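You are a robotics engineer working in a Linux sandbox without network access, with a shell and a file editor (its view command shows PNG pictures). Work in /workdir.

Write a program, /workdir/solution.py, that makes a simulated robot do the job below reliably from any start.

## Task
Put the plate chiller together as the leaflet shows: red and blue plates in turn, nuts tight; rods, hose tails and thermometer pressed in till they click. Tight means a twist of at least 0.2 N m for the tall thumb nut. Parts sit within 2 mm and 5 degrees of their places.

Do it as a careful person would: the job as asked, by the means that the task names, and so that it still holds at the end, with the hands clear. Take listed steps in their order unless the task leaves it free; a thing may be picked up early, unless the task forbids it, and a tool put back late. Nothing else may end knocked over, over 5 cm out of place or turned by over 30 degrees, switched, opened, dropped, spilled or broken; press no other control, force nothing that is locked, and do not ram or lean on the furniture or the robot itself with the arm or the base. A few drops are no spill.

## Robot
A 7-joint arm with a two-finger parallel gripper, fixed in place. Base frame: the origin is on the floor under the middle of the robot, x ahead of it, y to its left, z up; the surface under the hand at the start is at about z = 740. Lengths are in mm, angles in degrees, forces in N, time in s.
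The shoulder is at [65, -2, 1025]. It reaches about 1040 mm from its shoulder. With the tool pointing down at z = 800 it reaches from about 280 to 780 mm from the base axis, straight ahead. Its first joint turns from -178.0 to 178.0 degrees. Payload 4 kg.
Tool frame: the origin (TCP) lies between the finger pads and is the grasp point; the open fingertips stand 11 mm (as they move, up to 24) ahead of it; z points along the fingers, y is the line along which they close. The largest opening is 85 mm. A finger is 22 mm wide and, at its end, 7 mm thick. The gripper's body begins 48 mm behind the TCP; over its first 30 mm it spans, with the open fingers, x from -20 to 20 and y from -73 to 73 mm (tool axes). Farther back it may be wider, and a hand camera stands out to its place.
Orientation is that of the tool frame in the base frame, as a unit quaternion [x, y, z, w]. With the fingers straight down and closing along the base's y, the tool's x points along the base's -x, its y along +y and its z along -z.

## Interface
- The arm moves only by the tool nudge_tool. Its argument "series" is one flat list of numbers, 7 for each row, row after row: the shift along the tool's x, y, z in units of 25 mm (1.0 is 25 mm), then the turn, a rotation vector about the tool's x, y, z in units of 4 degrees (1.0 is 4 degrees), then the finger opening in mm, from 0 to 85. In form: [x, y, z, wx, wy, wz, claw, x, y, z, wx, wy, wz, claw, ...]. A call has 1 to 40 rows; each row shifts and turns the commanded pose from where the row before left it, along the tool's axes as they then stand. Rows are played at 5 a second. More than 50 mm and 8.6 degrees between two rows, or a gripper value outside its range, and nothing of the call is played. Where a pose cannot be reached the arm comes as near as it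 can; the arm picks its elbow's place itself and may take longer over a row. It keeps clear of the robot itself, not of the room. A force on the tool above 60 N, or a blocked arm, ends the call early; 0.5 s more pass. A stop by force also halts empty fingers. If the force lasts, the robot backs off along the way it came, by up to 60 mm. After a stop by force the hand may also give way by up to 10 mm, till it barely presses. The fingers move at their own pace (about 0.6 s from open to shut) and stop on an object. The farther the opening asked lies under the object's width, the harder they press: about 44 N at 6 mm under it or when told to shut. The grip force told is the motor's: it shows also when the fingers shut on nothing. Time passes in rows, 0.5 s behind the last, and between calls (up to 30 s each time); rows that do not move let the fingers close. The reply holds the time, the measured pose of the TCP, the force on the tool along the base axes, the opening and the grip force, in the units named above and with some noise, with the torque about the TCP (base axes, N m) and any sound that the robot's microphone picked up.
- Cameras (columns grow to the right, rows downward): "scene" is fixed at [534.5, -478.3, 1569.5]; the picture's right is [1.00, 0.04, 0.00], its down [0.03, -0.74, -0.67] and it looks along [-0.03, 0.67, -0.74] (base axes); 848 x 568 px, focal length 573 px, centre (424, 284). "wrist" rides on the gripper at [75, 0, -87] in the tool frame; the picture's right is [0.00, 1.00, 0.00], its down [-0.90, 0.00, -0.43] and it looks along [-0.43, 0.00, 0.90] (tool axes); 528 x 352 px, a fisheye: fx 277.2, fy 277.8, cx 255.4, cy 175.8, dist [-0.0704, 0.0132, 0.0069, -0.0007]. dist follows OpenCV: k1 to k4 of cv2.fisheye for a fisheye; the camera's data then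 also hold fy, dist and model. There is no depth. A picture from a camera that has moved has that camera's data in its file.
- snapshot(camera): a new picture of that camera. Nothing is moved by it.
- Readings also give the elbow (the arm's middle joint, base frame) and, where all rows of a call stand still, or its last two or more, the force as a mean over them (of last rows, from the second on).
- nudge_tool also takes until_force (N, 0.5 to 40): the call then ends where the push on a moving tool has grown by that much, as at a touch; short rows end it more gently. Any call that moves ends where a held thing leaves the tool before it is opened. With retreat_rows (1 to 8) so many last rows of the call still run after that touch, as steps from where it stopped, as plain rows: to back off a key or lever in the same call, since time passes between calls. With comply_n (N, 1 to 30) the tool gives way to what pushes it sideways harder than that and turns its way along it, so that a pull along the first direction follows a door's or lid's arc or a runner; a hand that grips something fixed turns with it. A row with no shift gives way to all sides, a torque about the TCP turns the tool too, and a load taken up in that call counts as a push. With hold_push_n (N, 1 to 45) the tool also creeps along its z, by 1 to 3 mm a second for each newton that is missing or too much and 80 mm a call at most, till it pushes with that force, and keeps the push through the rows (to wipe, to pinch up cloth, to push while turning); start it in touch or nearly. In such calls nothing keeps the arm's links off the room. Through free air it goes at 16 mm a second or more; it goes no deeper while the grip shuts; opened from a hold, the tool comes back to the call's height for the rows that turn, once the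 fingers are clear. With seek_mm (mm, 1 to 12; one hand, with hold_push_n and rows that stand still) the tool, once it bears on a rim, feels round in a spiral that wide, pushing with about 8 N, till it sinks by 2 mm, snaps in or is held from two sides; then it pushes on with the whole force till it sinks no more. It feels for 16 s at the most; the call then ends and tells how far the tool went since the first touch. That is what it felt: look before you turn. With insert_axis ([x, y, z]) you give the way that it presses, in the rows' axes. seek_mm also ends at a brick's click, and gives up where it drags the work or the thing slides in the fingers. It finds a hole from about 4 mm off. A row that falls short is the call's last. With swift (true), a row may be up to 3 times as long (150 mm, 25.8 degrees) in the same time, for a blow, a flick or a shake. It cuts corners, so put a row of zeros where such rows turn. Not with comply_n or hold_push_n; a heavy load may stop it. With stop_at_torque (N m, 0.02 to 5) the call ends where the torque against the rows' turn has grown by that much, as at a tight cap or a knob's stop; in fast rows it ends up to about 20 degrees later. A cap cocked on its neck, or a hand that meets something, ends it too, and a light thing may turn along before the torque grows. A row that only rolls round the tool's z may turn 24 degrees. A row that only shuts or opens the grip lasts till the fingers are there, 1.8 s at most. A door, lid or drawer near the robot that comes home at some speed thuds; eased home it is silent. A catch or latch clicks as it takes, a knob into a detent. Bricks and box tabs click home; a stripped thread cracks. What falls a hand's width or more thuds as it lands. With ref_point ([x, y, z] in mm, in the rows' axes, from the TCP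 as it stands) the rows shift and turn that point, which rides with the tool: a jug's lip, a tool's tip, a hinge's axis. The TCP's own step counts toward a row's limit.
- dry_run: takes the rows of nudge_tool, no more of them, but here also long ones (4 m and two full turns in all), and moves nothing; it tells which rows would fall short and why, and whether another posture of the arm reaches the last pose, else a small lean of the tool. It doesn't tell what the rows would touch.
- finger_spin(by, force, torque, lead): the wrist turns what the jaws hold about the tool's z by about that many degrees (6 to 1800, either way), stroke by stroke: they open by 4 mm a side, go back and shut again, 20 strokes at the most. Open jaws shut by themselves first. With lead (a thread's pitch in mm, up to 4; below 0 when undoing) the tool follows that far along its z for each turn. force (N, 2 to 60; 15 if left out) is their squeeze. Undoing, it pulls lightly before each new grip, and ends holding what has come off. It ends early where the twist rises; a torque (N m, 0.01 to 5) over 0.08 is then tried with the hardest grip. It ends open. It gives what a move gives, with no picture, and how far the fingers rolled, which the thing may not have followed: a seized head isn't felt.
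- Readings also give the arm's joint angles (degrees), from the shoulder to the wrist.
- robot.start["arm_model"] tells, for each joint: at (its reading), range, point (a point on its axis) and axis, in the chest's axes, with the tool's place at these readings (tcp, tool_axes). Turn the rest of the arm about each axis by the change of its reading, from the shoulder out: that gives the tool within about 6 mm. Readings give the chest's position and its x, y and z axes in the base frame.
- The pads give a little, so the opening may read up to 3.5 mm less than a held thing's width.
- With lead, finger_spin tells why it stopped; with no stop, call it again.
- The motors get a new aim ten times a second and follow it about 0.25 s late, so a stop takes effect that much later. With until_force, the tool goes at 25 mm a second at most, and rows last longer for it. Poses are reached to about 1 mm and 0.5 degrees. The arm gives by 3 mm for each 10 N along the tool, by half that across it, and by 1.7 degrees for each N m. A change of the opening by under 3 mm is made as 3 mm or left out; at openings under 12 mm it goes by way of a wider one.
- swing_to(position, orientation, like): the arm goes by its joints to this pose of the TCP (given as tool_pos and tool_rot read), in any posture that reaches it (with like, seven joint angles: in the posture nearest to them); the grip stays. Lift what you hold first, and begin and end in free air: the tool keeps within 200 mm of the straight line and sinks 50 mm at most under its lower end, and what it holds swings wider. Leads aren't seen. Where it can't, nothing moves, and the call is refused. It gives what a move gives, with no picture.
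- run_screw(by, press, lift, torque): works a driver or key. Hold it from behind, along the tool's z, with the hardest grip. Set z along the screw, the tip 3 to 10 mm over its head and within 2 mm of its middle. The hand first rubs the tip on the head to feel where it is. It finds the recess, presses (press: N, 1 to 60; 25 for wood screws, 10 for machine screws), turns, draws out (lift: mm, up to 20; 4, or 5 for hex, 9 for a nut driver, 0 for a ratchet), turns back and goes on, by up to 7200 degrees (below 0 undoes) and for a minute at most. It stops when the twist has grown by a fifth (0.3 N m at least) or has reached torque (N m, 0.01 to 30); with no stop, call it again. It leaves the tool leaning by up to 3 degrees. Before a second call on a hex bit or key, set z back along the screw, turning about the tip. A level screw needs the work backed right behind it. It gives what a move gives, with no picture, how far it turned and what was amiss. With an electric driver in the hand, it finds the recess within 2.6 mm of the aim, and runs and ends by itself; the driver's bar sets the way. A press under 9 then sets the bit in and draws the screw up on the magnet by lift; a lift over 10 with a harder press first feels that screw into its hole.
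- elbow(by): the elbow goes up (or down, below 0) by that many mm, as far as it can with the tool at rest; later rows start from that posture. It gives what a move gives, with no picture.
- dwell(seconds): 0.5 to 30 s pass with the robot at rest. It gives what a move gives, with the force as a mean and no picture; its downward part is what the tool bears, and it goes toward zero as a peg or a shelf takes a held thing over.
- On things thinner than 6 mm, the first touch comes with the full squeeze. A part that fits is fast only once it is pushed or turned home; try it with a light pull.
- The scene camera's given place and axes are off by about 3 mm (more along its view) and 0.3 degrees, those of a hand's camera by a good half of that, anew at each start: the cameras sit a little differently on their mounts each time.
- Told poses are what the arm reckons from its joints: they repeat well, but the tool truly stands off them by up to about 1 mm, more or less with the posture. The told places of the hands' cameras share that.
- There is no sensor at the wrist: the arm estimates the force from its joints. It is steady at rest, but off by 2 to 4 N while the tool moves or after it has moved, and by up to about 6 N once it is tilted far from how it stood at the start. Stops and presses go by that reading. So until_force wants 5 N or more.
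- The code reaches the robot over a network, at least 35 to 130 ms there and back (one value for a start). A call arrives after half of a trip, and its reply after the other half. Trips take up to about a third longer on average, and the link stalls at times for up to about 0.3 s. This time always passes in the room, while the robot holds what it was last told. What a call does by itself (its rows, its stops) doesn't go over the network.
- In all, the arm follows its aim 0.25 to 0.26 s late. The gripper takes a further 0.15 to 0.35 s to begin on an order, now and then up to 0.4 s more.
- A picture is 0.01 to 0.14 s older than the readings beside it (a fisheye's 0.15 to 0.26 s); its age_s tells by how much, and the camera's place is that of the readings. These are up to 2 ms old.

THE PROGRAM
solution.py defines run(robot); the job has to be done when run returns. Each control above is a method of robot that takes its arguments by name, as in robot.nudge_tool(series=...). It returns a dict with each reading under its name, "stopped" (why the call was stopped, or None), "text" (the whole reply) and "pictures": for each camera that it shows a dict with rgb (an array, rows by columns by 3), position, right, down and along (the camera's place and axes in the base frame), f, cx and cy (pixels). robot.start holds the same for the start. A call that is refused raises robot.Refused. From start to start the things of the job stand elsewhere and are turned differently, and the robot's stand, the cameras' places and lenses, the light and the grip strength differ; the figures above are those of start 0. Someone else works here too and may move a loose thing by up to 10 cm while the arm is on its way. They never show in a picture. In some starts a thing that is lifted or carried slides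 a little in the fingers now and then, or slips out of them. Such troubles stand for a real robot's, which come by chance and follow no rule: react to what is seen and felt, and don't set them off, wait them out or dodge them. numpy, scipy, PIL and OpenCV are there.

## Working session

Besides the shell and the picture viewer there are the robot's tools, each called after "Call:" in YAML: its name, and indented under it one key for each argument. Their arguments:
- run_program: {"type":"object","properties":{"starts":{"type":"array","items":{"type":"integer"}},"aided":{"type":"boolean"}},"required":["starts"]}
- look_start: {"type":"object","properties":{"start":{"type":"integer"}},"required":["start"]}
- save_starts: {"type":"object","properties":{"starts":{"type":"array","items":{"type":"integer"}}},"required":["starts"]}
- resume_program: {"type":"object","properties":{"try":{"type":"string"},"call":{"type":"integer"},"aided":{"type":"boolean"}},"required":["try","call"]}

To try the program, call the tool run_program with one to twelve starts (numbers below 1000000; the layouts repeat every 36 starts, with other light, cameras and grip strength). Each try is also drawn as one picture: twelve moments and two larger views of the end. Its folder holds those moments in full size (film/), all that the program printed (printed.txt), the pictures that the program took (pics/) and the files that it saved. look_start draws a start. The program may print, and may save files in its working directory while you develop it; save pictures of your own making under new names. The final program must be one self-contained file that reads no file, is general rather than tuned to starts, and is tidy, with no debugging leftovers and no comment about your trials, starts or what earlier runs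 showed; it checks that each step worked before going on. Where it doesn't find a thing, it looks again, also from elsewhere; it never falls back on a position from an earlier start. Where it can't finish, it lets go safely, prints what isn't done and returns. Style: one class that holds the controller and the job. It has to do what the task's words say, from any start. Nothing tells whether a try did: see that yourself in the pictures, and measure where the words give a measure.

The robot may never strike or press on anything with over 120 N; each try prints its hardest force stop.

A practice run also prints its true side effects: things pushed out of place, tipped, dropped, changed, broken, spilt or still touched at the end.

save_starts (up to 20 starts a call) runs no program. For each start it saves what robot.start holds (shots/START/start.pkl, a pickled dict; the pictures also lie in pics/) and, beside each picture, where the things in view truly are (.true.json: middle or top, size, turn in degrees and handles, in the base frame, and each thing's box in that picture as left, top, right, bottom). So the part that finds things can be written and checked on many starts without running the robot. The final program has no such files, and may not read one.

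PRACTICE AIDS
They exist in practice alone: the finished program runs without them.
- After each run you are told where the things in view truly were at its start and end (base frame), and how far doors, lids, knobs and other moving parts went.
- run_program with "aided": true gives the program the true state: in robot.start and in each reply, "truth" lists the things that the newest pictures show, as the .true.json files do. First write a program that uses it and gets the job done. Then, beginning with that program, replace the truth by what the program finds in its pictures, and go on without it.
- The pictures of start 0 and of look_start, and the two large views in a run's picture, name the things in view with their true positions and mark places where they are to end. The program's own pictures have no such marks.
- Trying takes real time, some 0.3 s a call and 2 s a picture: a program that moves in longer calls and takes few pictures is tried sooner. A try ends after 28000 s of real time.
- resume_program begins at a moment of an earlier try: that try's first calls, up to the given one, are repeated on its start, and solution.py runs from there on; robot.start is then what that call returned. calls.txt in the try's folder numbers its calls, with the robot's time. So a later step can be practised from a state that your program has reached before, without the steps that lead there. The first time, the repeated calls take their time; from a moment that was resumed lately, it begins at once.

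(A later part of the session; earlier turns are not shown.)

Call:
run_program:
  starts: [6,18,3,10,25,26,27,28,30,32,33,34]

```text
start 6: the program ran to its end; ended at 948 s after 457 calls; force stops 0; side effects: none; picture: runs/016_start6/film.png
truly, at the start (base frame, mm): chiller base middle [485.0, 397.0, 782.0], turned -48.0 degrees; red gasket plate middle [155.0, 609.0, 756.0], turned -55.0 degrees; red gasket plate middle [225.0, 658.0, 756.0], turned -55.0 degrees; red gasket plate middle [296.0, 707.0, 756.0], turned -55.0 degrees; red gasket plate middle [366.0, 756.0, 756.0], turned -55.0 degrees; blue gasket plate middle [652.0, -36.0, 756.0], turned -22.0 degrees; blue gasket plate middle [684.0, 44.0, 756.0], turned -22.0 degrees; blue gasket plate middle [717.0, 123.0, 756.0], turned -22.0 degrees; blue gasket plate middle [750.0, 203.0, 756.0], turned -22.0 degrees; black pressure plate middle [286.0, 336.0, 754.0], turned -45.0 degrees; brass guide rod middle [403.0, 211.0, 791.0], turned -39.0 degrees; brass guide rod middle [506.0, 128.0, 791.0], turned -39.0 degrees; tall thumb nut middle [419.0, 534.0, 753.0], turned -173.0 degrees; tall thumb nut middle [620.0, 319.0, 753.0], turned -171.0 degrees; tall thumb nut middle [482.0, 248.0, 753.0], turned 38.0 degrees; tall thumb nut middle [616.0, 411.0, 753.0], turned 164.0 degrees
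truly, at the end (base frame, mm): chiller base middle [485.0, 397.0, 782.0], turned -48.0 degrees; red gasket plate middle [485.0, 398.0, 763.0], turned -48.0 degrees; red gasket plate middle [484.0, 398.0, 772.0], turned 132.0 degrees; red gasket plate middle [296.0, 707.0, 756.0], turned -55.0 degrees; red gasket plate middle [366.0, 756.0, 756.0], turned -55.0 degrees; blue gasket plate middle [485.0, 396.0, 767.0], turned -48.0 degrees; blue gasket plate middle [684.0, 44.0, 756.0], turned -22.0 degrees; blue gasket plate middle [717.0, 123.0, 756.0], turned -22.0 degrees; blue gasket plate middle [750.0, 203.0, 756.0], turned -22.0 degrees; black pressure plate middle [286.0, 336.0, 754.0], turned -45.0 degrees; brass guide rod middle [449.0, 437.0, 759.0], turned 40.0 degrees; brass guide rod middle [541.0, 335.0, 782.0], turned -28.0 degrees; tall thumb nut middle [419.0, 534.0, 753.0], turned -173.0 degrees; tall thumb nut middle [620.0, 319.0, 753.0], turned -171.0 degrees; tall thumb nut middle [482.0, 248.0, 753.0], turned 38.0 degrees; tall thumb nut middle [616.0, 411.0, 753.0], turned 164.0 degrees
Trying again: the guide rod was let fall.
Trying again: the guide rod is not where it was.
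Trying again: the guide rod did not click.
Trying again: there is no way to grip the guide rod.
Trying again: there is no way to grip the guide rod.
GIVEN UP rod the guide rod is not where it was
Trying again: the gasket plate does not lie flat on the stack.
Trying again: the gasket plate does not lie flat on the stack.
Trying again: the red gasket plate was let fall.
Trying again: the gasket plate does not lie flat on the stack.
Trying again: the gasket plate does not lie flat on the stack.
GIVEN UP plate the gasket plate does not lie flat on the stack
Stopped: the gasket plate does not lie flat on the stack. Not done: gasket plates, pressure plate, thumb nuts, hose tails, thermometer

start 18: the program ran to its end; ended at 827 s after 377 calls; force stops 0; side effects: none; picture: runs/016_start18/film.png
truly, at the start (base frame, mm): chiller base middle [497.0, 309.0, 782.0], turned -46.0 degrees; red gasket plate middle [133.0, 505.0, 756.0], turned -67.0 degrees; red gasket plate middle [212.0, 538.0, 756.0], turned -67.0 degrees; red gasket plate middle [292.0, 571.0, 756.0], turned -67.0 degrees; red gasket plate middle [371.0, 604.0, 756.0], turned -67.0 degrees; blue gasket plate middle [683.0, -28.0, 756.0], turned -55.0 degrees; blue gasket plate middle [753.0, 22.0, 756.0], turned -55.0 degrees; blue gasket plate middle [823.0, 72.0, 756.0], turned -55.0 degrees; blue gasket plate middle [893.0, 121.0, 756.0], turned -55.0 degrees; black pressure plate middle [319.0, 225.0, 754.0], turned -46.0 degrees; brass guide rod middle [445.0, 146.0, 791.0], turned -45.0 degrees; brass guide rod middle [539.0, 53.0, 791.0], turned -45.0 degrees; tall thumb nut middle [570.0, 383.0, 753.0], turned -53.0 degrees; tall thumb nut middle [459.0, 469.0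, 753.0], turned -71.0 degrees; tall thumb nut middle [392.0, 49.0, 753.0], turned 55.0 degrees; tall thumb nut middle [746.0, 174.0, 753.0], turned 44.0 degrees
truly, at the end (base frame, mm): chiller base middle [497.0, 309.0, 782.0], turned -46.0 degrees; red gasket plate middle [497.0, 309.0, 761.0], turned 134.0 degrees; red gasket plate middle [212.0, 538.0, 756.0], turned -67.0 degrees; red gasket plate middle [292.0, 571.0, 756.0], turned -67.0 degrees; red gasket plate middle [371.0, 604.0, 756.0], turned -67.0 degrees; blue gasket plate middle [683.0, -28.0, 756.0], turned -55.0 degrees; blue gasket plate middle [753.0, 22.0, 756.0], turned -55.0 degrees; blue gasket plate middle [823.0, 72.0, 756.0], turned -55.0 degrees; blue gasket plate middle [893.0, 121.0, 756.0], turned -55.0 degrees; black pressure plate middle [319.0, 225.0, 754.0], turned -46.0 degrees; brass guide rod middle [555.0, 249.0, 782.0], turned -26.0 degrees; brass guide rod middle [460.0, 377.0, 759.0], turned 106.0 degrees; tall thumb nut middle [570.0, 383.0, 753.0], turned -53.0 degrees; tall thumb nut middle [459.0, 469.0, 753.0], turned -71.0 degrees; tall thumb nut middle [392.0, 49.0, 753.0], turned 55.0 degrees; tall thumb nut middle [746.0, 174.0, 753.0], turned 44.0 degrees
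Trying again: the guide rod was let fall.
Trying again: the guide rod is not where it was.
Trying again: the guide rod was let fall.
Trying again: the hand did not get where it was sent.
GIVEN UP rod the hand did not get where it was sent
Trying again: the guide rod is not where it was.
Trying again: the guide rod did not click.
Trying again: the guide rod is not where it was.
Trying again: there is no way to grip the guide rod.
GIVEN UP rod there is no way to grip the guide rod
Trying again: the gasket plate does not lie flat on the stack.
Trying again: the fingers missed the red gasket plate.
Trying again: the red gasket plate was let fall.
Trying again: the gasket plate does not lie flat on the stack.
GIVEN UP plate the gasket plate does not lie flat on the stack
Stopped: the gasket plate does not lie flat on the stack. Not done: gasket plates, pressure plate, thumb nuts, hose tails, thermometer

start 3: the program ran to its end; ended at 1139 s after 667 calls; force stops 0; side effects: none; picture: runs/016_start3/film.png
truly, at the start (base frame, mm): chiller base middle [556.0, 295.0, 782.0], turned -45.0 degrees; red gasket plate middle [184.0, 366.0, 756.0], turned -48.0 degrees; red gasket plate middle [248.0, 424.0, 756.0], turned -48.0 degrees; red gasket plate middle [312.0, 481.0, 756.0], turned -48.0 degrees; red gasket plate middle [376.0, 538.0, 756.0], turned -48.0 degrees; blue gasket plate middle [651.0, -94.0, 756.0], turned -44.0 degrees; blue gasket plate middle [711.0, -33.0, 756.0], turned -44.0 degrees; blue gasket plate middle [771.0, 29.0, 756.0], turned -44.0 degrees; blue gasket plate middle [832.0, 90.0, 756.0], turned -44.0 degrees; black pressure plate middle [409.0, 259.0, 754.0], turned -46.0 degrees; brass guide rod middle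 [516.0, 146.0, 791.0], turned -45.0 degrees; brass guide rod middle [610.0, 53.0, 791.0], turned -45.0 degrees; tall thumb nut middle [647.0, 374.0, 753.0], turned -39.0 degrees; tall thumb nut middle [444.0, 577.0, 753.0], turned -52.0 degrees; tall thumb nut middle [920.0, 6.0, 753.0], turned 58.0 degrees; tall thumb nut middle [711.0, 268.0, 753.0], turned -98.0 degrees
truly, at the end (base frame, mm): chiller base middle [556.0, 295.0, 782.0], turned -45.0 degrees; red gasket plate middle [556.0, 295.0, 757.0], turned 135.0 degrees; red gasket plate middle [555.0, 295.0, 765.0], turned 135.0 degrees; red gasket plate middle [556.0, 295.0, 774.0], turned 135.0 degrees; red gasket plate middle [555.0, 295.0, 782.0], turned 135.0 degrees; blue gasket plate middle [556.0, 296.0, 761.0], turned -45.0 degrees; blue gasket plate middle [556.0, 295.0, 770.0], turned -45.0 degrees; blue gasket plate middle [556.0, 295.0, 778.0], turned -45.0 degrees; blue gasket plate middle [557.0, 296.0, 786.0], turned -45.0 degrees; black pressure plate middle [556.0, 296.0, 803.0], turned -45.0 degrees; brass guide rod middle [615.0, 236.0, 782.0], turned -35.0 degrees; brass guide rod middle [496.0, 354.0, 782.0], turned -5.0 degrees; tall thumb nut middle [495.0, 296.0, 818.0], turned 29.0 degrees; tall thumb nut middle [617.0, 294.0, 818.0], turned -46.0 degrees; tall thumb nut middle [554.0, 356.0, 818.0], turned 61.0 degrees; tall thumb nut middle [565.0, 254.0, 810.0], turned -156.0 degrees
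Trying again: the red gasket plate was let fall.
Trying again: the red gasket plate slipped out of the fingers.
Trying again: the pressure plate was let fall.
Trying again: the thumb nut was let fall.
Trying again: the thumb nut does not go over its stud.
Trying again: the thumb nut does not go over its stud.
Trying again: the thumb nut does not go over its stud.
GIVEN UP nut the thumb nut does not go over its stud
Trying again: the red hose tail was let fall.
Trying again: the hand did not get where it was sent.
Trying again: the hand did not get where it was sent.
Trying again: the hand did not get where it was sent.
Trying again: the hand did not get where it was sent.
GIVEN UP tail the hand did not get where it was sent
Stopped: the hand did not get where it was sent. Not done: hose tails, thermometer

start 10: the program ran to its end; ended at 410 s after 221 calls; force stops 0; side effects: none; picture: runs/016_start10/film.png
truly, at the start (base frame, mm): chiller base middle [393.0, 526.0, 782.0], turned 154.0 degrees; red gasket plate middle [82.0, 568.0, 756.0], turned -51.0 degrees; red gasket plate middle [149.0, 623.0, 756.0], turned -51.0 degrees; red gasket plate middle [216.0, 677.0, 756.0], turned -51.0 degrees; red gasket plate middle [282.0, 731.0, 756.0], turned -51.0 degrees; blue gasket plate middle [580.0, 82.0, 756.0], turned -49.0 degrees; blue gasket plate middle [644.0, 139.0, 756.0], turned -49.0 degrees; blue gasket plate middle [709.0, 195.0, 756.0], turned -49.0 degrees; blue gasket plate middle [773.0, 252.0, 756.0], turned -49.0 degrees; black pressure plate middle [286.0, 407.0, 754.0], turned -45.0 degrees; brass guide rod middle [449.0, 337.0, 791.0], turned -40.0 degrees; brass guide rod middle [549.0, 252.0, 791.0],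 turned -40.0 degrees; tall thumb nut middle [519.0, 430.0, 753.0], turned 130.0 degrees; tall thumb nut middle [479.0, 780.0, 753.0], turned -122.0 degrees; tall thumb nut middle [669.0, 332.0, 753.0], turned 127.0 degrees; tall thumb nut middle [596.0, 431.0, 753.0], turned -46.0 degrees
truly, at the end (base frame, mm): chiller base middle [393.0, 526.0, 782.0], turned 154.0 degrees; red gasket plate middle [393.0, 526.0, 757.0], turned 154.0 degrees; red gasket plate middle [357.0, 522.0, 791.0], turned -169.0 degrees; red gasket plate middle [239.0, 697.0, 756.0], turned -48.0 degrees; red gasket plate middle [284.0, 733.0, 756.0], turned -49.0 degrees; blue gasket plate middle [393.0, 525.0, 761.0], turned -26.0 degrees; blue gasket plate middle [644.0, 139.0, 756.0], turned -49.0 degrees; blue gasket plate middle [709.0, 195.0, 756.0], turned -49.0 degrees; blue gasket plate middle [773.0, 252.0, 756.0], turned -49.0 degrees; black pressure plate middle [286.0, 407.0, 754.0], turned -45.0 degrees; brass guide rod middle [469.0, 489.0, 782.0], turned -26.0 degrees; brass guide rod middle [318.0, 563.0, 782.0], turned -6.0 degrees; tall thumb nut middle [519.0, 430.0, 753.0], turned 130.0 degrees; tall thumb nut middle [479.0, 780.0, 753.0], turned -122.0 degrees; tall thumb nut middle [669.0, 332.0, 753.0], turned 127.0 degrees; tall thumb nut middle [596.0, 431.0, 753.0], turned -46.0 degrees
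Trying again: the red gasket plate was let fall.
Trying again: the red gasket plate is not where it was.
Trying again: there is no way to grip the gasket plate.
Trying again: the fingers missed the red gasket plate.
GIVEN UP plate there is no way to grip the gasket plate
Stopped: there is no way to grip the gasket plate. Not done: gasket plates, pressure plate, thumb nuts, hose tails, thermometer

start 25: the program ran to its end; ended at 2095 s after 953 calls; force stops 0; side effects: none; picture: runs/016_start25/film.png
truly, at the start (base frame, mm): chiller base middle [509.0, 283.0, 782.0], turned -45.0 degrees; red gasket plate middle [115.0, 399.0, 756.0], turned -40.0 degrees; red gasket plate middle [170.0, 465.0, 756.0], turned -40.0 degrees; red gasket plate middle [225.0, 531.0, 756.0], turned -40.0 degrees; red gasket plate middle [280.0, 597.0, 756.0], turned -40.0 degrees; blue gasket plate middle [631.0, -68.0, 756.0], turned -59.0 degrees; blue gasket plate middle [705.0, -24.0, 756.0], turned -59.0 degrees; blue gasket plate middle [779.0, 20.0, 756.0], turned -59.0 degrees; blue gasket plate middle [853.0, 63.0, 756.0], turned -59.0 degrees; black pressure plate middle [322.0, 230.0, 754.0], turned -45.0 degrees; brass guide rod middle [445.0, 146.0, 791.0], turned -45.0 degrees; brass guide rod middle [539.0, 53.0, 791.0], turned -45.0 degrees; tall thumb nut middle [468.0, 450.0, 753.0], turned 136.0 degrees; tall thumb nut middle [328.0, 426.0, 753.0], turned 51.0 degrees; tall thumb nut middle [662.0, 213.0, 753.0], turned -110.0 degrees; tall thumb nut middle [478.0, 190.0, 753.0], turned 4.0 degrees
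truly, at the end (base frame, mm): chiller base middle [509.0, 283.0, 782.0], turned -45.0 degrees; red gasket plate middle [510.0, 283.0, 757.0], turned 135.0 degrees; red gasket plate middle [509.0, 282.0, 765.0], turned 135.0 degrees; red gasket plate middle [510.0, 283.0, 774.0], turned 135.0 degrees; red gasket plate middle [509.0, 282.0, 782.0], turned 135.0 degrees; blue gasket plate middle [510.0, 282.0, 761.0], turned -45.0 degrees; blue gasket plate middle [509.0, 283.0, 770.0], turned -45.0 degrees; blue gasket plate middle [509.0, 283.0, 778.0], turned -45.0 degrees; blue gasket plate middle [509.0, 283.0, 786.0], turned -45.0 degrees; black pressure plate middle [510.0, 283.0, 803.0], turned -45.0 degrees; brass guide rod middle [450.0, 342.0, 782.0], turned 170.0 degrees; brass guide rod middle [569.0, 224.0, 782.0], turned -15.0 degrees; tall thumb nut middle [448.0, 284.0, 818.0], turned 150.0 degrees; tall thumb nut middle [570.0, 282.0, 818.0], turned 58.0 degrees; tall thumb nut middle [511.0, 222.0, 818.0], turned -96.0 degrees; tall thumb nut middle [587.0, 145.0, 751.0], turned -9.0 degrees
Trying again: the guide rod was let fall.
Trying again: the red gasket plate was let fall.
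Trying again: the blue gasket plate was let fall.
Trying again: the thumb nut was let fall.
Trying again: the thumb nut is not where it was.
Trying again: there is no way to grip the thumb nut.
Trying again: there is no way to grip the thumb nut.
Trying again: there is no way to grip the thumb nut.
GIVEN UP nut there is no way to grip the thumb nut
Trying again: the blue hose tail is not where it was.
Trying again: the red hose tail was let fall.
Trying again: the red hose tail is not where it was.
Trying again: the thermometer was let fall.
Trying again: there is no way to grip the thermometer.
Trying again: a thermometer is not to be seen.
Trying again: a thermometer is not to be seen.
GIVEN UP thermometer there is no way to grip the thermometer
The plate chiller is put together.

start 26: the program ran to its end; ended at 1772 s after 708 calls; force stops 0; side effects: ch tail0 is still touched; picture: runs/016_start26/film.png
truly, at the start (base frame, mm): chiller base middle [466.0, 347.0, 782.0], turned -43.0 degrees; red gasket plate middle [213.0, 531.0, 756.0], turned -26.0 degrees; red gasket plate middle [250.0, 608.0, 756.0], turned -26.0 degrees; red gasket plate middle [287.0, 686.0, 756.0], turned -26.0 degrees; red gasket plate middle [325.0, 763.0, 756.0], turned -26.0 degrees; blue gasket plate middle [616.0, -40.0, 756.0], turned -40.0 degrees; blue gasket plate middle [671.0, 26.0, 756.0], turned -40.0 degrees; blue gasket plate middle [726.0, 92.0, 756.0], turned -40.0 degrees; blue gasket plate middle [782.0, 158.0, 756.0], turned -40.0 degrees; black pressure plate middle [306.0, 294.0, 754.0], turned -48.0 degrees; brass guide rod middle [438.0, 191.0, 791.0], turned -43.0 degrees; brass guide rod middle [535.0, 102.0, 791.0], turned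 -43.0 degrees; tall thumb nut middle [352.0, 445.0, 753.0], turned 159.0 degrees; tall thumb nut middle [121.0, 387.0, 753.0], turned -41.0 degrees; tall thumb nut middle [606.0, 217.0, 753.0], turned -121.0 degrees; tall thumb nut middle [830.0, 216.0, 753.0], turned -128.0 degrees
truly, at the end (base frame, mm): chiller base middle [466.0, 347.0, 782.0], turned -43.0 degrees; red gasket plate middle [466.0, 346.0, 757.0], turned 137.0 degrees; red gasket plate middle [466.0, 346.0, 765.0], turned 137.0 degrees; red gasket plate middle [466.0, 346.0, 774.0], turned 137.0 degrees; red gasket plate middle [467.0, 346.0, 782.0], turned 137.0 degrees; blue gasket plate middle [466.0, 347.0, 761.0], turned -43.0 degrees; blue gasket plate middle [467.0, 347.0, 770.0], turned -43.0 degrees; blue gasket plate middle [467.0, 347.0, 778.0], turned -43.0 degrees; blue gasket plate middle [467.0, 346.0, 786.0], turned -43.0 degrees; black pressure plate middle [466.0, 347.0, 803.0], turned 137.0 degrees; brass guide rod middle [528.0, 289.0, 782.0], turned -43.0 degrees; brass guide rod middle [405.0, 404.0, 782.0], turned -13.0 degrees; tall thumb nut middle [433.0, 345.0, 812.0], turned -156.0 degrees; tall thumb nut middle [181.0, 351.0, 752.0], turned -110.0 degrees; tall thumb nut middle [527.0, 347.0, 818.0], turned -75.0 degrees; tall thumb nut middle [402.0, 343.0, 828.0], turned -83.0 degrees
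Trying again: the thumb nut is not where it was.
Trying again: the thumb nut was let fall.
Trying again: the thumb nut was let fall.
Trying again: there is no way to grip the thumb nut.
Trying again: there is no way to grip the thumb nut.
Trying again: there is no way to grip the thumb nut.
GIVEN UP nut there is no way to grip the thumb nut
Trying again: there is no way to grip the thumb nut.
Trying again: there is no way to grip the thumb nut.
Trying again: there is no way to grip the thumb nut.
Trying again: there is no way to grip the thumb nut.
GIVEN UP nut there is no way to grip the thumb nut
Trying again: there is no way to grip the thumb nut.
Trying again: there is no way to grip the thumb nut.
Trying again: there is no way to grip the thumb nut.
Trying again: there is no way to grip the thumb nut.
GIVEN UP nut there is no way to grip the thumb nut
Trying again: the hand did not get where it was sent.
Trying again: the hand did not get where it was sent.
Trying again: the hand did not get where it was sent.
Trying again: the hand did not get where it was sent.
GIVEN UP tail the hand did not get where it was sent
Stopped: the hand did not get where it was sent. Not done: hose tails, thermometer
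The hand could not be cleared: the hand did not get where it was sent.

start 27: the program ran to its end; ended at 1832 s after 835 calls; force stops 0; side effects: none; picture: runs/016_start27/film.png
truly, at the start (base frame, mm): chiller base middle [474.0, 318.0, 782.0], turned -45.0 degrees; red gasket plate middle [86.0, 455.0, 756.0], turned -47.0 degrees; red gasket plate middle [149.0, 514.0, 756.0], turned -47.0 degrees; red gasket plate middle [212.0, 572.0, 756.0], turned -47.0 degrees; red gasket plate middle [275.0, 630.0, 756.0], turned -47.0 degrees; blue gasket plate middle [583.0, -66.0, 756.0], turned -36.0 degrees; blue gasket plate middle [634.0, 3.0, 756.0], turned -36.0 degrees; blue gasket plate middle [685.0, 72.0, 756.0], turned -36.0 degrees; blue gasket plate middle [736.0, 141.0, 756.0], turned -36.0 degrees; black pressure plate middle [285.0, 280.0, 754.0], turned -45.0 degrees; brass guide rod middle [422.0, 177.0, 791.0], turned -36.0 degrees; brass guide rod middle [529.0, 99.0, 791.0], turned -36.0 degrees; tall thumb nut middle [174.0, 237.0, 753.0], turned -123.0 degrees; tall thumb nut middle [368.0, 429.0, 753.0], turned 87.0 degrees; tall thumb nut middle [606.0, 225.0, 753.0], turned 138.0 degrees; tall thumb nut middle [557.0, 372.0, 753.0], turned -102.0 degrees
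truly, at the end (base frame, mm): chiller base middle [474.0, 318.0, 782.0], turned -45.0 degrees; red gasket plate middle [474.0, 318.0, 757.0], turned 135.0 degrees; red gasket plate middle [474.0, 317.0, 765.0], turned 135.0 degrees; red gasket plate middle [474.0, 317.0, 774.0], turned 135.0 degrees; red gasket plate middle [475.0, 318.0, 782.0], turned 135.0 degrees; blue gasket plate middle [474.0, 318.0, 761.0], turned -45.0 degrees; blue gasket plate middle [474.0, 318.0, 770.0], turned -45.0 degrees; blue gasket plate middle [475.0, 318.0, 778.0], turned -45.0 degrees; blue gasket plate middle [475.0, 318.0, 786.0], turned -46.0 degrees; black pressure plate middle [475.0, 318.0, 803.0], turned 135.0 degrees; brass guide rod middle [567.0, 263.0, 744.0], turned 134.0 degrees; brass guide rod middle [533.0, 259.0, 782.0], turned -15.0 degrees; tall thumb nut middle [535.0, 317.0, 818.0], turned -116.0 degrees; tall thumb nut middle [413.0, 320.0, 818.0], turned 42.0 degrees; tall thumb nut middle [475.0, 257.0, 818.0], turned 152.0 degrees; tall thumb nut middle [473.0, 379.0, 818.0], turned -115.0 degrees
Trying again: the guide rod was let fall.
Trying again: there is no way to grip the guide rod.
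Trying again: there is no way to grip the guide rod.
Trying again: there is no way to grip the guide rod.
Trying again: there is no way to grip the guide rod.
GIVEN UP rod there is no way to grip the guide rod
Trying again: the red gasket plate was let fall.
Trying again: the pressure plate was let fall.
Trying again: the red hose tail was let fall.
Trying again: the blue hose tail is not where it was.
Trying again: the thermometer was let fall.
Trying again: there is no way to grip the thermometer.
Trying again: there is no way to grip the thermometer.
Trying again: there is no way to grip the thermometer.
GIVEN UP thermometer there is no way to grip the thermometer
The plate chiller is put together.

start 28: the program ran to its end; ended at 493 s after 259 calls; force stops 0; side effects: none; picture: runs/016_start28/film.png
truly, at the start (base frame, mm): chiller base middle [510.0, 432.0, 782.0], turned -30.0 degrees; red gasket plate middle [81.0, 571.0, 756.0], turned -42.0 degrees; red gasket plate middle [138.0, 635.0, 756.0], turned -42.0 degrees; red gasket plate middle [196.0, 699.0, 756.0], turned -42.0 degrees; red gasket plate middle [253.0, 764.0, 756.0], turned -42.0 degrees; blue gasket plate middle [590.0, 71.0, 756.0], turned -37.0 degrees; blue gasket plate middle [643.0, 140.0, 756.0], turned -37.0 degrees; blue gasket plate middle [695.0, 208.0, 756.0], turned -37.0 degrees; blue gasket plate middle [747.0, 276.0, 756.0], turned -37.0 degrees; black pressure plate middle [294.0, 394.0, 754.0], turned -46.0 degrees; brass guide rod middle [410.0, 323.0, 791.0], turned -45.0 degrees; brass guide rod middle [503.0, 229.0, 791.0], turned -45.0 degrees; tall thumb nut middle [377.0, 641.0, 753.0], turned -178.0 degrees; tall thumb nut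 middle [153.0, 438.0, 753.0], turned 23.0 degrees; tall thumb nut middle [809.0, 378.0, 753.0], turned -37.0 degrees; tall thumb nut middle [414.0, 552.0, 753.0], turned 132.0 degrees
truly, at the end (base frame, mm): chiller base middle [510.0, 432.0, 782.0], turned -30.0 degrees; red gasket plate middle [510.0, 431.0, 757.0], turned 150.0 degrees; red gasket plate middle [503.0, 434.0, 791.0], turned 162.0 degrees; red gasket plate middle [196.0, 699.0, 756.0], turned -42.0 degrees; red gasket plate middle [253.0, 764.0, 756.0], turned -42.0 degrees; blue gasket plate middle [510.0, 432.0, 761.0], turned -30.0 degrees; blue gasket plate middle [643.0, 140.0, 756.0], turned -37.0 degrees; blue gasket plate middle [695.0, 208.0, 756.0], turned -37.0 degrees; blue gasket plate middle [747.0, 276.0, 756.0], turned -37.0 degrees; black pressure plate middle [294.0, 394.0, 754.0], turned -46.0 degrees; brass guide rod middle [582.0, 389.0, 782.0], turned -50.0 degrees; brass guide rod middle [437.0, 474.0, 782.0], turned -20.0 degrees; tall thumb nut middle [377.0, 641.0, 753.0], turned -178.0 degrees; tall thumb nut middle [153.0, 438.0, 753.0], turned 23.0 degrees; tall thumb nut middle [809.0, 378.0, 753.0], turned -37.0 degrees; tall thumb nut middle [414.0, 552.0, 753.0], turned 132.0 degrees
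Trying again: the red gasket plate was let fall.
Trying again: a red gasket plate is not to be seen.
Trying again: a red gasket plate is not to be seen.
Trying again: a red gasket plate is not to be seen.
GIVEN UP plate a red gasket plate is not to be seen
Stopped: a red gasket plate is not to be seen. Not done: gasket plates, pressure plate, thumb nuts, hose tails, thermometer

start 30: the simulator could not run this start; take another

start 32: the program ran to its end; ended at 1676 s after 702 calls; force stops 0; side effects: ch tail1 on the floor; picture: runs/016_start32/film.png
truly, at the start (base frame, mm): chiller base middle [567.0, 233.0, 782.0], turned 41.0 degrees; red gasket plate middle [149.0, 374.0, 756.0], turned -43.0 degrees; red gasket plate middle [208.0, 437.0, 756.0], turned -43.0 degrees; red gasket plate middle [267.0, 499.0, 756.0], turned -43.0 degrees; red gasket plate middle [326.0, 561.0, 756.0], turned -43.0 degrees; blue gasket plate middle [635.0, -115.0, 756.0], turned -47.0 degrees; blue gasket plate middle [698.0, -56.0, 756.0], turned -47.0 degrees; blue gasket plate middle [761.0, 3.0, 756.0], turned -47.0 degrees; blue gasket plate middle [824.0, 61.0, 756.0], turned -47.0 degrees; black pressure plate middle [340.0, 185.0, 754.0], turned -42.0 degrees; brass guide rod middle [475.0, 120.0, 791.0], turned -45.0 degrees; brass guide rod middle [569.0, 27.0, 791.0], turned -45.0 degrees; tall thumb nut middle [416.0, 391.0, 753.0], turned -95.0 degrees; tall thumb nut middle [366.0, 303.0, 753.0], turned -147.0 degrees; tall thumb nut middle [833.0, 159.0, 753.0], turned 32.0 degrees; tall thumb nut middle [467.0, 419.0, 753.0], turned -157.0 degrees
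truly, at the end (base frame, mm): chiller base middle [567.0, 233.0, 782.0], turned 41.0 degrees; red gasket plate middle [567.0, 233.0, 757.0], turned -139.0 degrees; red gasket plate middle [566.0, 233.0, 765.0], turned -139.0 degrees; red gasket plate middle [567.0, 233.0, 774.0], turned -139.0 degrees; red gasket plate middle [567.0, 233.0, 782.0], turned -139.0 degrees; blue gasket plate middle [567.0, 234.0, 761.0], turned 41.0 degrees; blue gasket plate middle [567.0, 233.0, 770.0], turned 40.0 degrees; blue gasket plate middle [568.0, 233.0, 778.0], turned 41.0 degrees; blue gasket plate middle [567.0, 233.0, 786.0], turned 41.0 degrees; black pressure plate middle [567.0, 233.0, 803.0], turned 41.0 degrees; brass guide rod middle [503.0, 178.0, 782.0], turned -29.0 degrees; brass guide rod middle [631.0, 288.0, 782.0], turned -19.0 degrees; tall thumb nut middle [512.0, 122.0, 763.0], turned -111.0 degrees; tall thumb nut middle [437.0, 196.0, 751.0], turned -35.0 degrees; tall thumb nut middle [573.0, 294.0, 818.0], turned 2.0 degrees; tall thumb nut middle [561.0, 173.0, 818.0], turned 161.0 degrees
Trying again: the blue gasket plate was let fall.
Trying again: the blue gasket plate was let fall.
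Trying again: the thumb nut was let fall.
Trying again: the thumb nut was let fall.
Trying again: there is no way to grip the thumb nut.
Trying again: there is no way to grip the thumb nut.
Trying again: there is no way to grip the thumb nut.
Trying again: there is no way to grip the thumb nut.
GIVEN UP nut there is no way to grip the thumb nut
Trying again: there is no way to grip the thumb nut.
Trying again: the thumb nut is not where it was.
Trying again: there is no way to grip the thumb nut.
Trying again: there is no way to grip the thumb nut.
GIVEN UP nut there is no way to grip the thumb nut
Trying again: the blue hose tail is not where it was.
Trying again: a blue hose tail is not to be seen.
Trying again: a blue hose tail is not to be seen.
Trying again: a blue hose tail is not to be seen.
GIVEN UP tail a blue hose tail is not to be seen
Stopped: a blue hose tail is not to be seen. Not done: hose tails, thermometer

start 33: the program ran to its end; ended at 954 s after 445 calls; force stops 0; side effects: none; picture: runs/016_start33/film.png
truly, at the start (base frame, mm): chiller base middle [515.0, -55.0, 782.0], turned -91.0 degrees; red gasket plate middle [367.0, 285.0, 756.0], turned -81.0 degrees; red gasket plate middle [452.0, 298.0, 756.0], turned -81.0 degrees; red gasket plate middle [537.0, 310.0, 756.0], turned -81.0 degrees; red gasket plate middle [622.0, 323.0, 756.0], turned -81.0 degrees; blue gasket plate middle [412.0, -389.0, 756.0], turned -88.0 degrees; blue gasket plate middle [498.0, -386.0, 756.0], turned -88.0 degrees; blue gasket plate middle [584.0, -384.0, 756.0], turned -88.0 degrees; blue gasket plate middle [670.0, -381.0, 756.0], turned -88.0 degrees; black pressure plate middle [322.0, 23.0, 754.0], turned -88.0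 degrees; brass guide rod middle [356.0, -123.0, 791.0], turned -91.0 degrees; brass guide rod middle [354.0, -255.0, 791.0], turned -91.0 degrees; tall thumb nut middle [546.0, 117.0, 753.0], turned -150.0 degrees; tall thumb nut middle [620.0, -245.0, 753.0], turned -175.0 degrees; tall thumb nut middle [485.0, 80.0, 753.0], turned 139.0 degrees; tall thumb nut middle [640.0, -63.0, 753.0], turned -102.0 degrees
truly, at the end (base frame, mm): chiller base middle [515.0, -55.0, 782.0], turned -91.0 degrees; red gasket plate middle [514.0, -55.0, 761.0], turned 90.0 degrees; red gasket plate middle [515.0, -54.0, 770.0], turned 90.0 degrees; red gasket plate middle [514.0, -55.0, 778.0], turned 89.0 degrees; red gasket plate middle [622.0, 323.0, 756.0], turned -81.0 degrees; blue gasket plate middle [515.0, -54.0, 766.0], turned -90.0 degrees; blue gasket plate middle [516.0, -54.0, 774.0], turned -90.0 degrees; blue gasket plate middle [523.0, -80.0, 784.0], turned -88.0 degrees; blue gasket plate middle [577.0, -205.0, 755.0], turned -94.0 degrees; black pressure plate middle [322.0, 23.0, 754.0], turned -88.0 degrees; brass guide rod middle [542.0, -141.0, 759.0], turned -62.0 degrees; tall thumb nut middle [546.0, 117.0, 753.0], turned -150.0 degrees; tall thumb nut middle [620.0, -245.0, 753.0], turned -175.0 degrees; tall thumb nut middle [485.0, 80.0, 753.0], turned 139.0 degrees; tall thumb nut middle [640.0, -63.0, 753.0], turned -102.0 degrees; red hose tail middle [406.0, -112.0, 749.0], turned 88.0 degrees
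Trying again: the guide rod was let fall.
Trying again: the guide rod was let fall.
Trying again: the guide rod did not click.
Trying again: there is no way to grip the guide rod.
GIVEN UP rod there is no way to grip the guide rod
Trying again: the fingers met something beside the guide rod.
Trying again: there is no way to grip the guide rod.
Trying again: the fingers missed the guide rod.
Trying again: there is no way to grip the guide rod.
GIVEN UP rod there is no way to grip the guide rod
Trying again: the blue gasket plate was let fall.
Trying again: the gasket plate does not go down the rods.
Trying again: the gasket plate does not go down the rods.
Trying again: the gasket plate does not go down the rods.
GIVEN UP plate the gasket plate does not go down the rods
Stopped: the gasket plate does not go down the rods. Not done: gasket plates, pressure plate, thumb nuts, hose tails, thermometer

start 34: the program ran to its end; ended at 2147 s after 896 calls; force stops 0; side effects: none; picture: runs/016_start34/film.png
truly, at the start (base frame, mm): chiller base middle [479.0, 338.0, 782.0], turned -46.0 degrees; red gasket plate middle [118.0, 463.0, 756.0], turned -46.0 degrees; red gasket plate middle [180.0, 523.0, 756.0], turned -46.0 degrees; red gasket plate middle [241.0, 583.0, 756.0], turned -46.0 degrees; red gasket plate middle [303.0, 643.0, 756.0], turned -46.0 degrees; blue gasket plate middle [671.0, 13.0, 756.0], turned -39.0 degrees; blue gasket plate middle [725.0, 80.0, 756.0], turned -39.0 degrees; blue gasket plate middle [778.0, 147.0, 756.0], turned -39.0 degrees; blue gasket plate middle [832.0, 214.0, 756.0], turned -39.0 degrees; black pressure plate middle [327.0, 298.0, 754.0], turned -44.0 degrees; brass guide rod middle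 [445.0, 217.0, 791.0], turned -45.0 degrees; brass guide rod middle [539.0, 123.0, 791.0], turned -45.0 degrees; tall thumb nut middle [381.0, 750.0, 753.0], turned -28.0 degrees; tall thumb nut middle [437.0, 523.0, 753.0], turned 139.0 degrees; tall thumb nut middle [593.0, 238.0, 753.0], turned -114.0 degrees; tall thumb nut middle [358.0, 481.0, 753.0], turned 103.0 degrees
truly, at the end (base frame, mm): chiller base middle [479.0, 338.0, 782.0], turned -46.0 degrees; red gasket plate middle [479.0, 337.0, 757.0], turned 134.0 degrees; red gasket plate middle [479.0, 338.0, 765.0], turned 134.0 degrees; red gasket plate middle [479.0, 338.0, 774.0], turned 134.0 degrees; red gasket plate middle [479.0, 338.0, 782.0], turned 134.0 degrees; blue gasket plate middle [479.0, 338.0, 761.0], turned -46.0 degrees; blue gasket plate middle [479.0, 338.0, 770.0], turned -46.0 degrees; blue gasket plate middle [479.0, 338.0, 778.0], turned -46.0 degrees; blue gasket plate middle [479.0, 338.0, 786.0], turned -46.0 degrees; black pressure plate middle [479.0, 338.0, 803.0], turned 134.0 degrees; brass guide rod middle [421.0, 399.0, 782.0], turned 109.0 degrees; brass guide rod middle [537.0, 278.0, 782.0], turned -16.0 degrees; tall thumb nut middle [418.0, 341.0, 818.0], turned -17.0 degrees; tall thumb nut middle [477.0, 363.0, 811.0], turned 25.0 degrees; tall thumb nut middle [492.0, 222.0, 752.0], turned 5.0 degrees; tall thumb nut middle [540.0, 336.0, 818.0], turned 103.0 degrees
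Trying again: the guide rod was let fall.
Trying again: the guide rod was let fall.
Trying again: there is no way to grip the guide rod.
Trying again: the hand did not get where it was sent.
GIVEN UP rod the hand did not get where it was sent
Trying again: the guide rod is not where it was.
Trying again: the guide rod slipped out of the fingers.
Trying again: the red gasket plate was let fall.
Trying again: the thumb nut was let fall.
Trying again: the thumb nut was let fall.
Trying again: there is no way to grip the thumb nut.
Trying again: there is no way to grip the thumb nut.
Trying again: there is no way to grip the thumb nut.
Trying again: there is no way to grip the thumb nut.
GIVEN UP nut there is no way to grip the thumb nut
Trying again: there is no way to grip the thumb nut.
Trying again: there is no way to grip the thumb nut.
Trying again: there is no way to grip the thumb nut.
Trying again: there is no way to grip the thumb nut.
GIVEN UP nut there is no way to grip the thumb nut
Trying again: the blue hose tail was let fall.
Trying again: the red hose tail is not where it was.
Trying again: the fingers met something beside the red hose tail.
Trying again: the fingers met something beside the red hose tail.
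GIVEN UP tail the fingers met something beside the red hose tail
Stopped: the fingers met something beside the red hose tail. Not done: hose tails, thermometer
```

```bash
cd /workdir; ls; ls runs | tail -15; wc -l dev/src/*.py dev/*.py
```

```text
dev
geo.py
mont.py
pics
rect.py
runs
shots
solution.py
start0
v
015_start6
015_start7
015_start8
016_start10
016_start18
016_start25
016_start26
016_start27
016_start28
016_start3
016_start30
016_start32
016_start33
016_start34
016_start6
   319 dev/src/10_head.py
   214 dev/src/20_init.py
   220 dev/src/30_see.py
   227 dev/src/40_look.py
   249 dev/src/50_grip.py
   268 dev/src/60_job.py
    55 dev/ba.py
    73 dev/base.py
    37 dev/cam.py
  1497 dev/chiller.py
   134 dev/core.py
    59 dev/ctl.py
   101 dev/devwrap.py
    20 dev/ed.py
    75 dev/off.py
    15 dev/stock.py
     6 dev/vw.py
  3569 total
```

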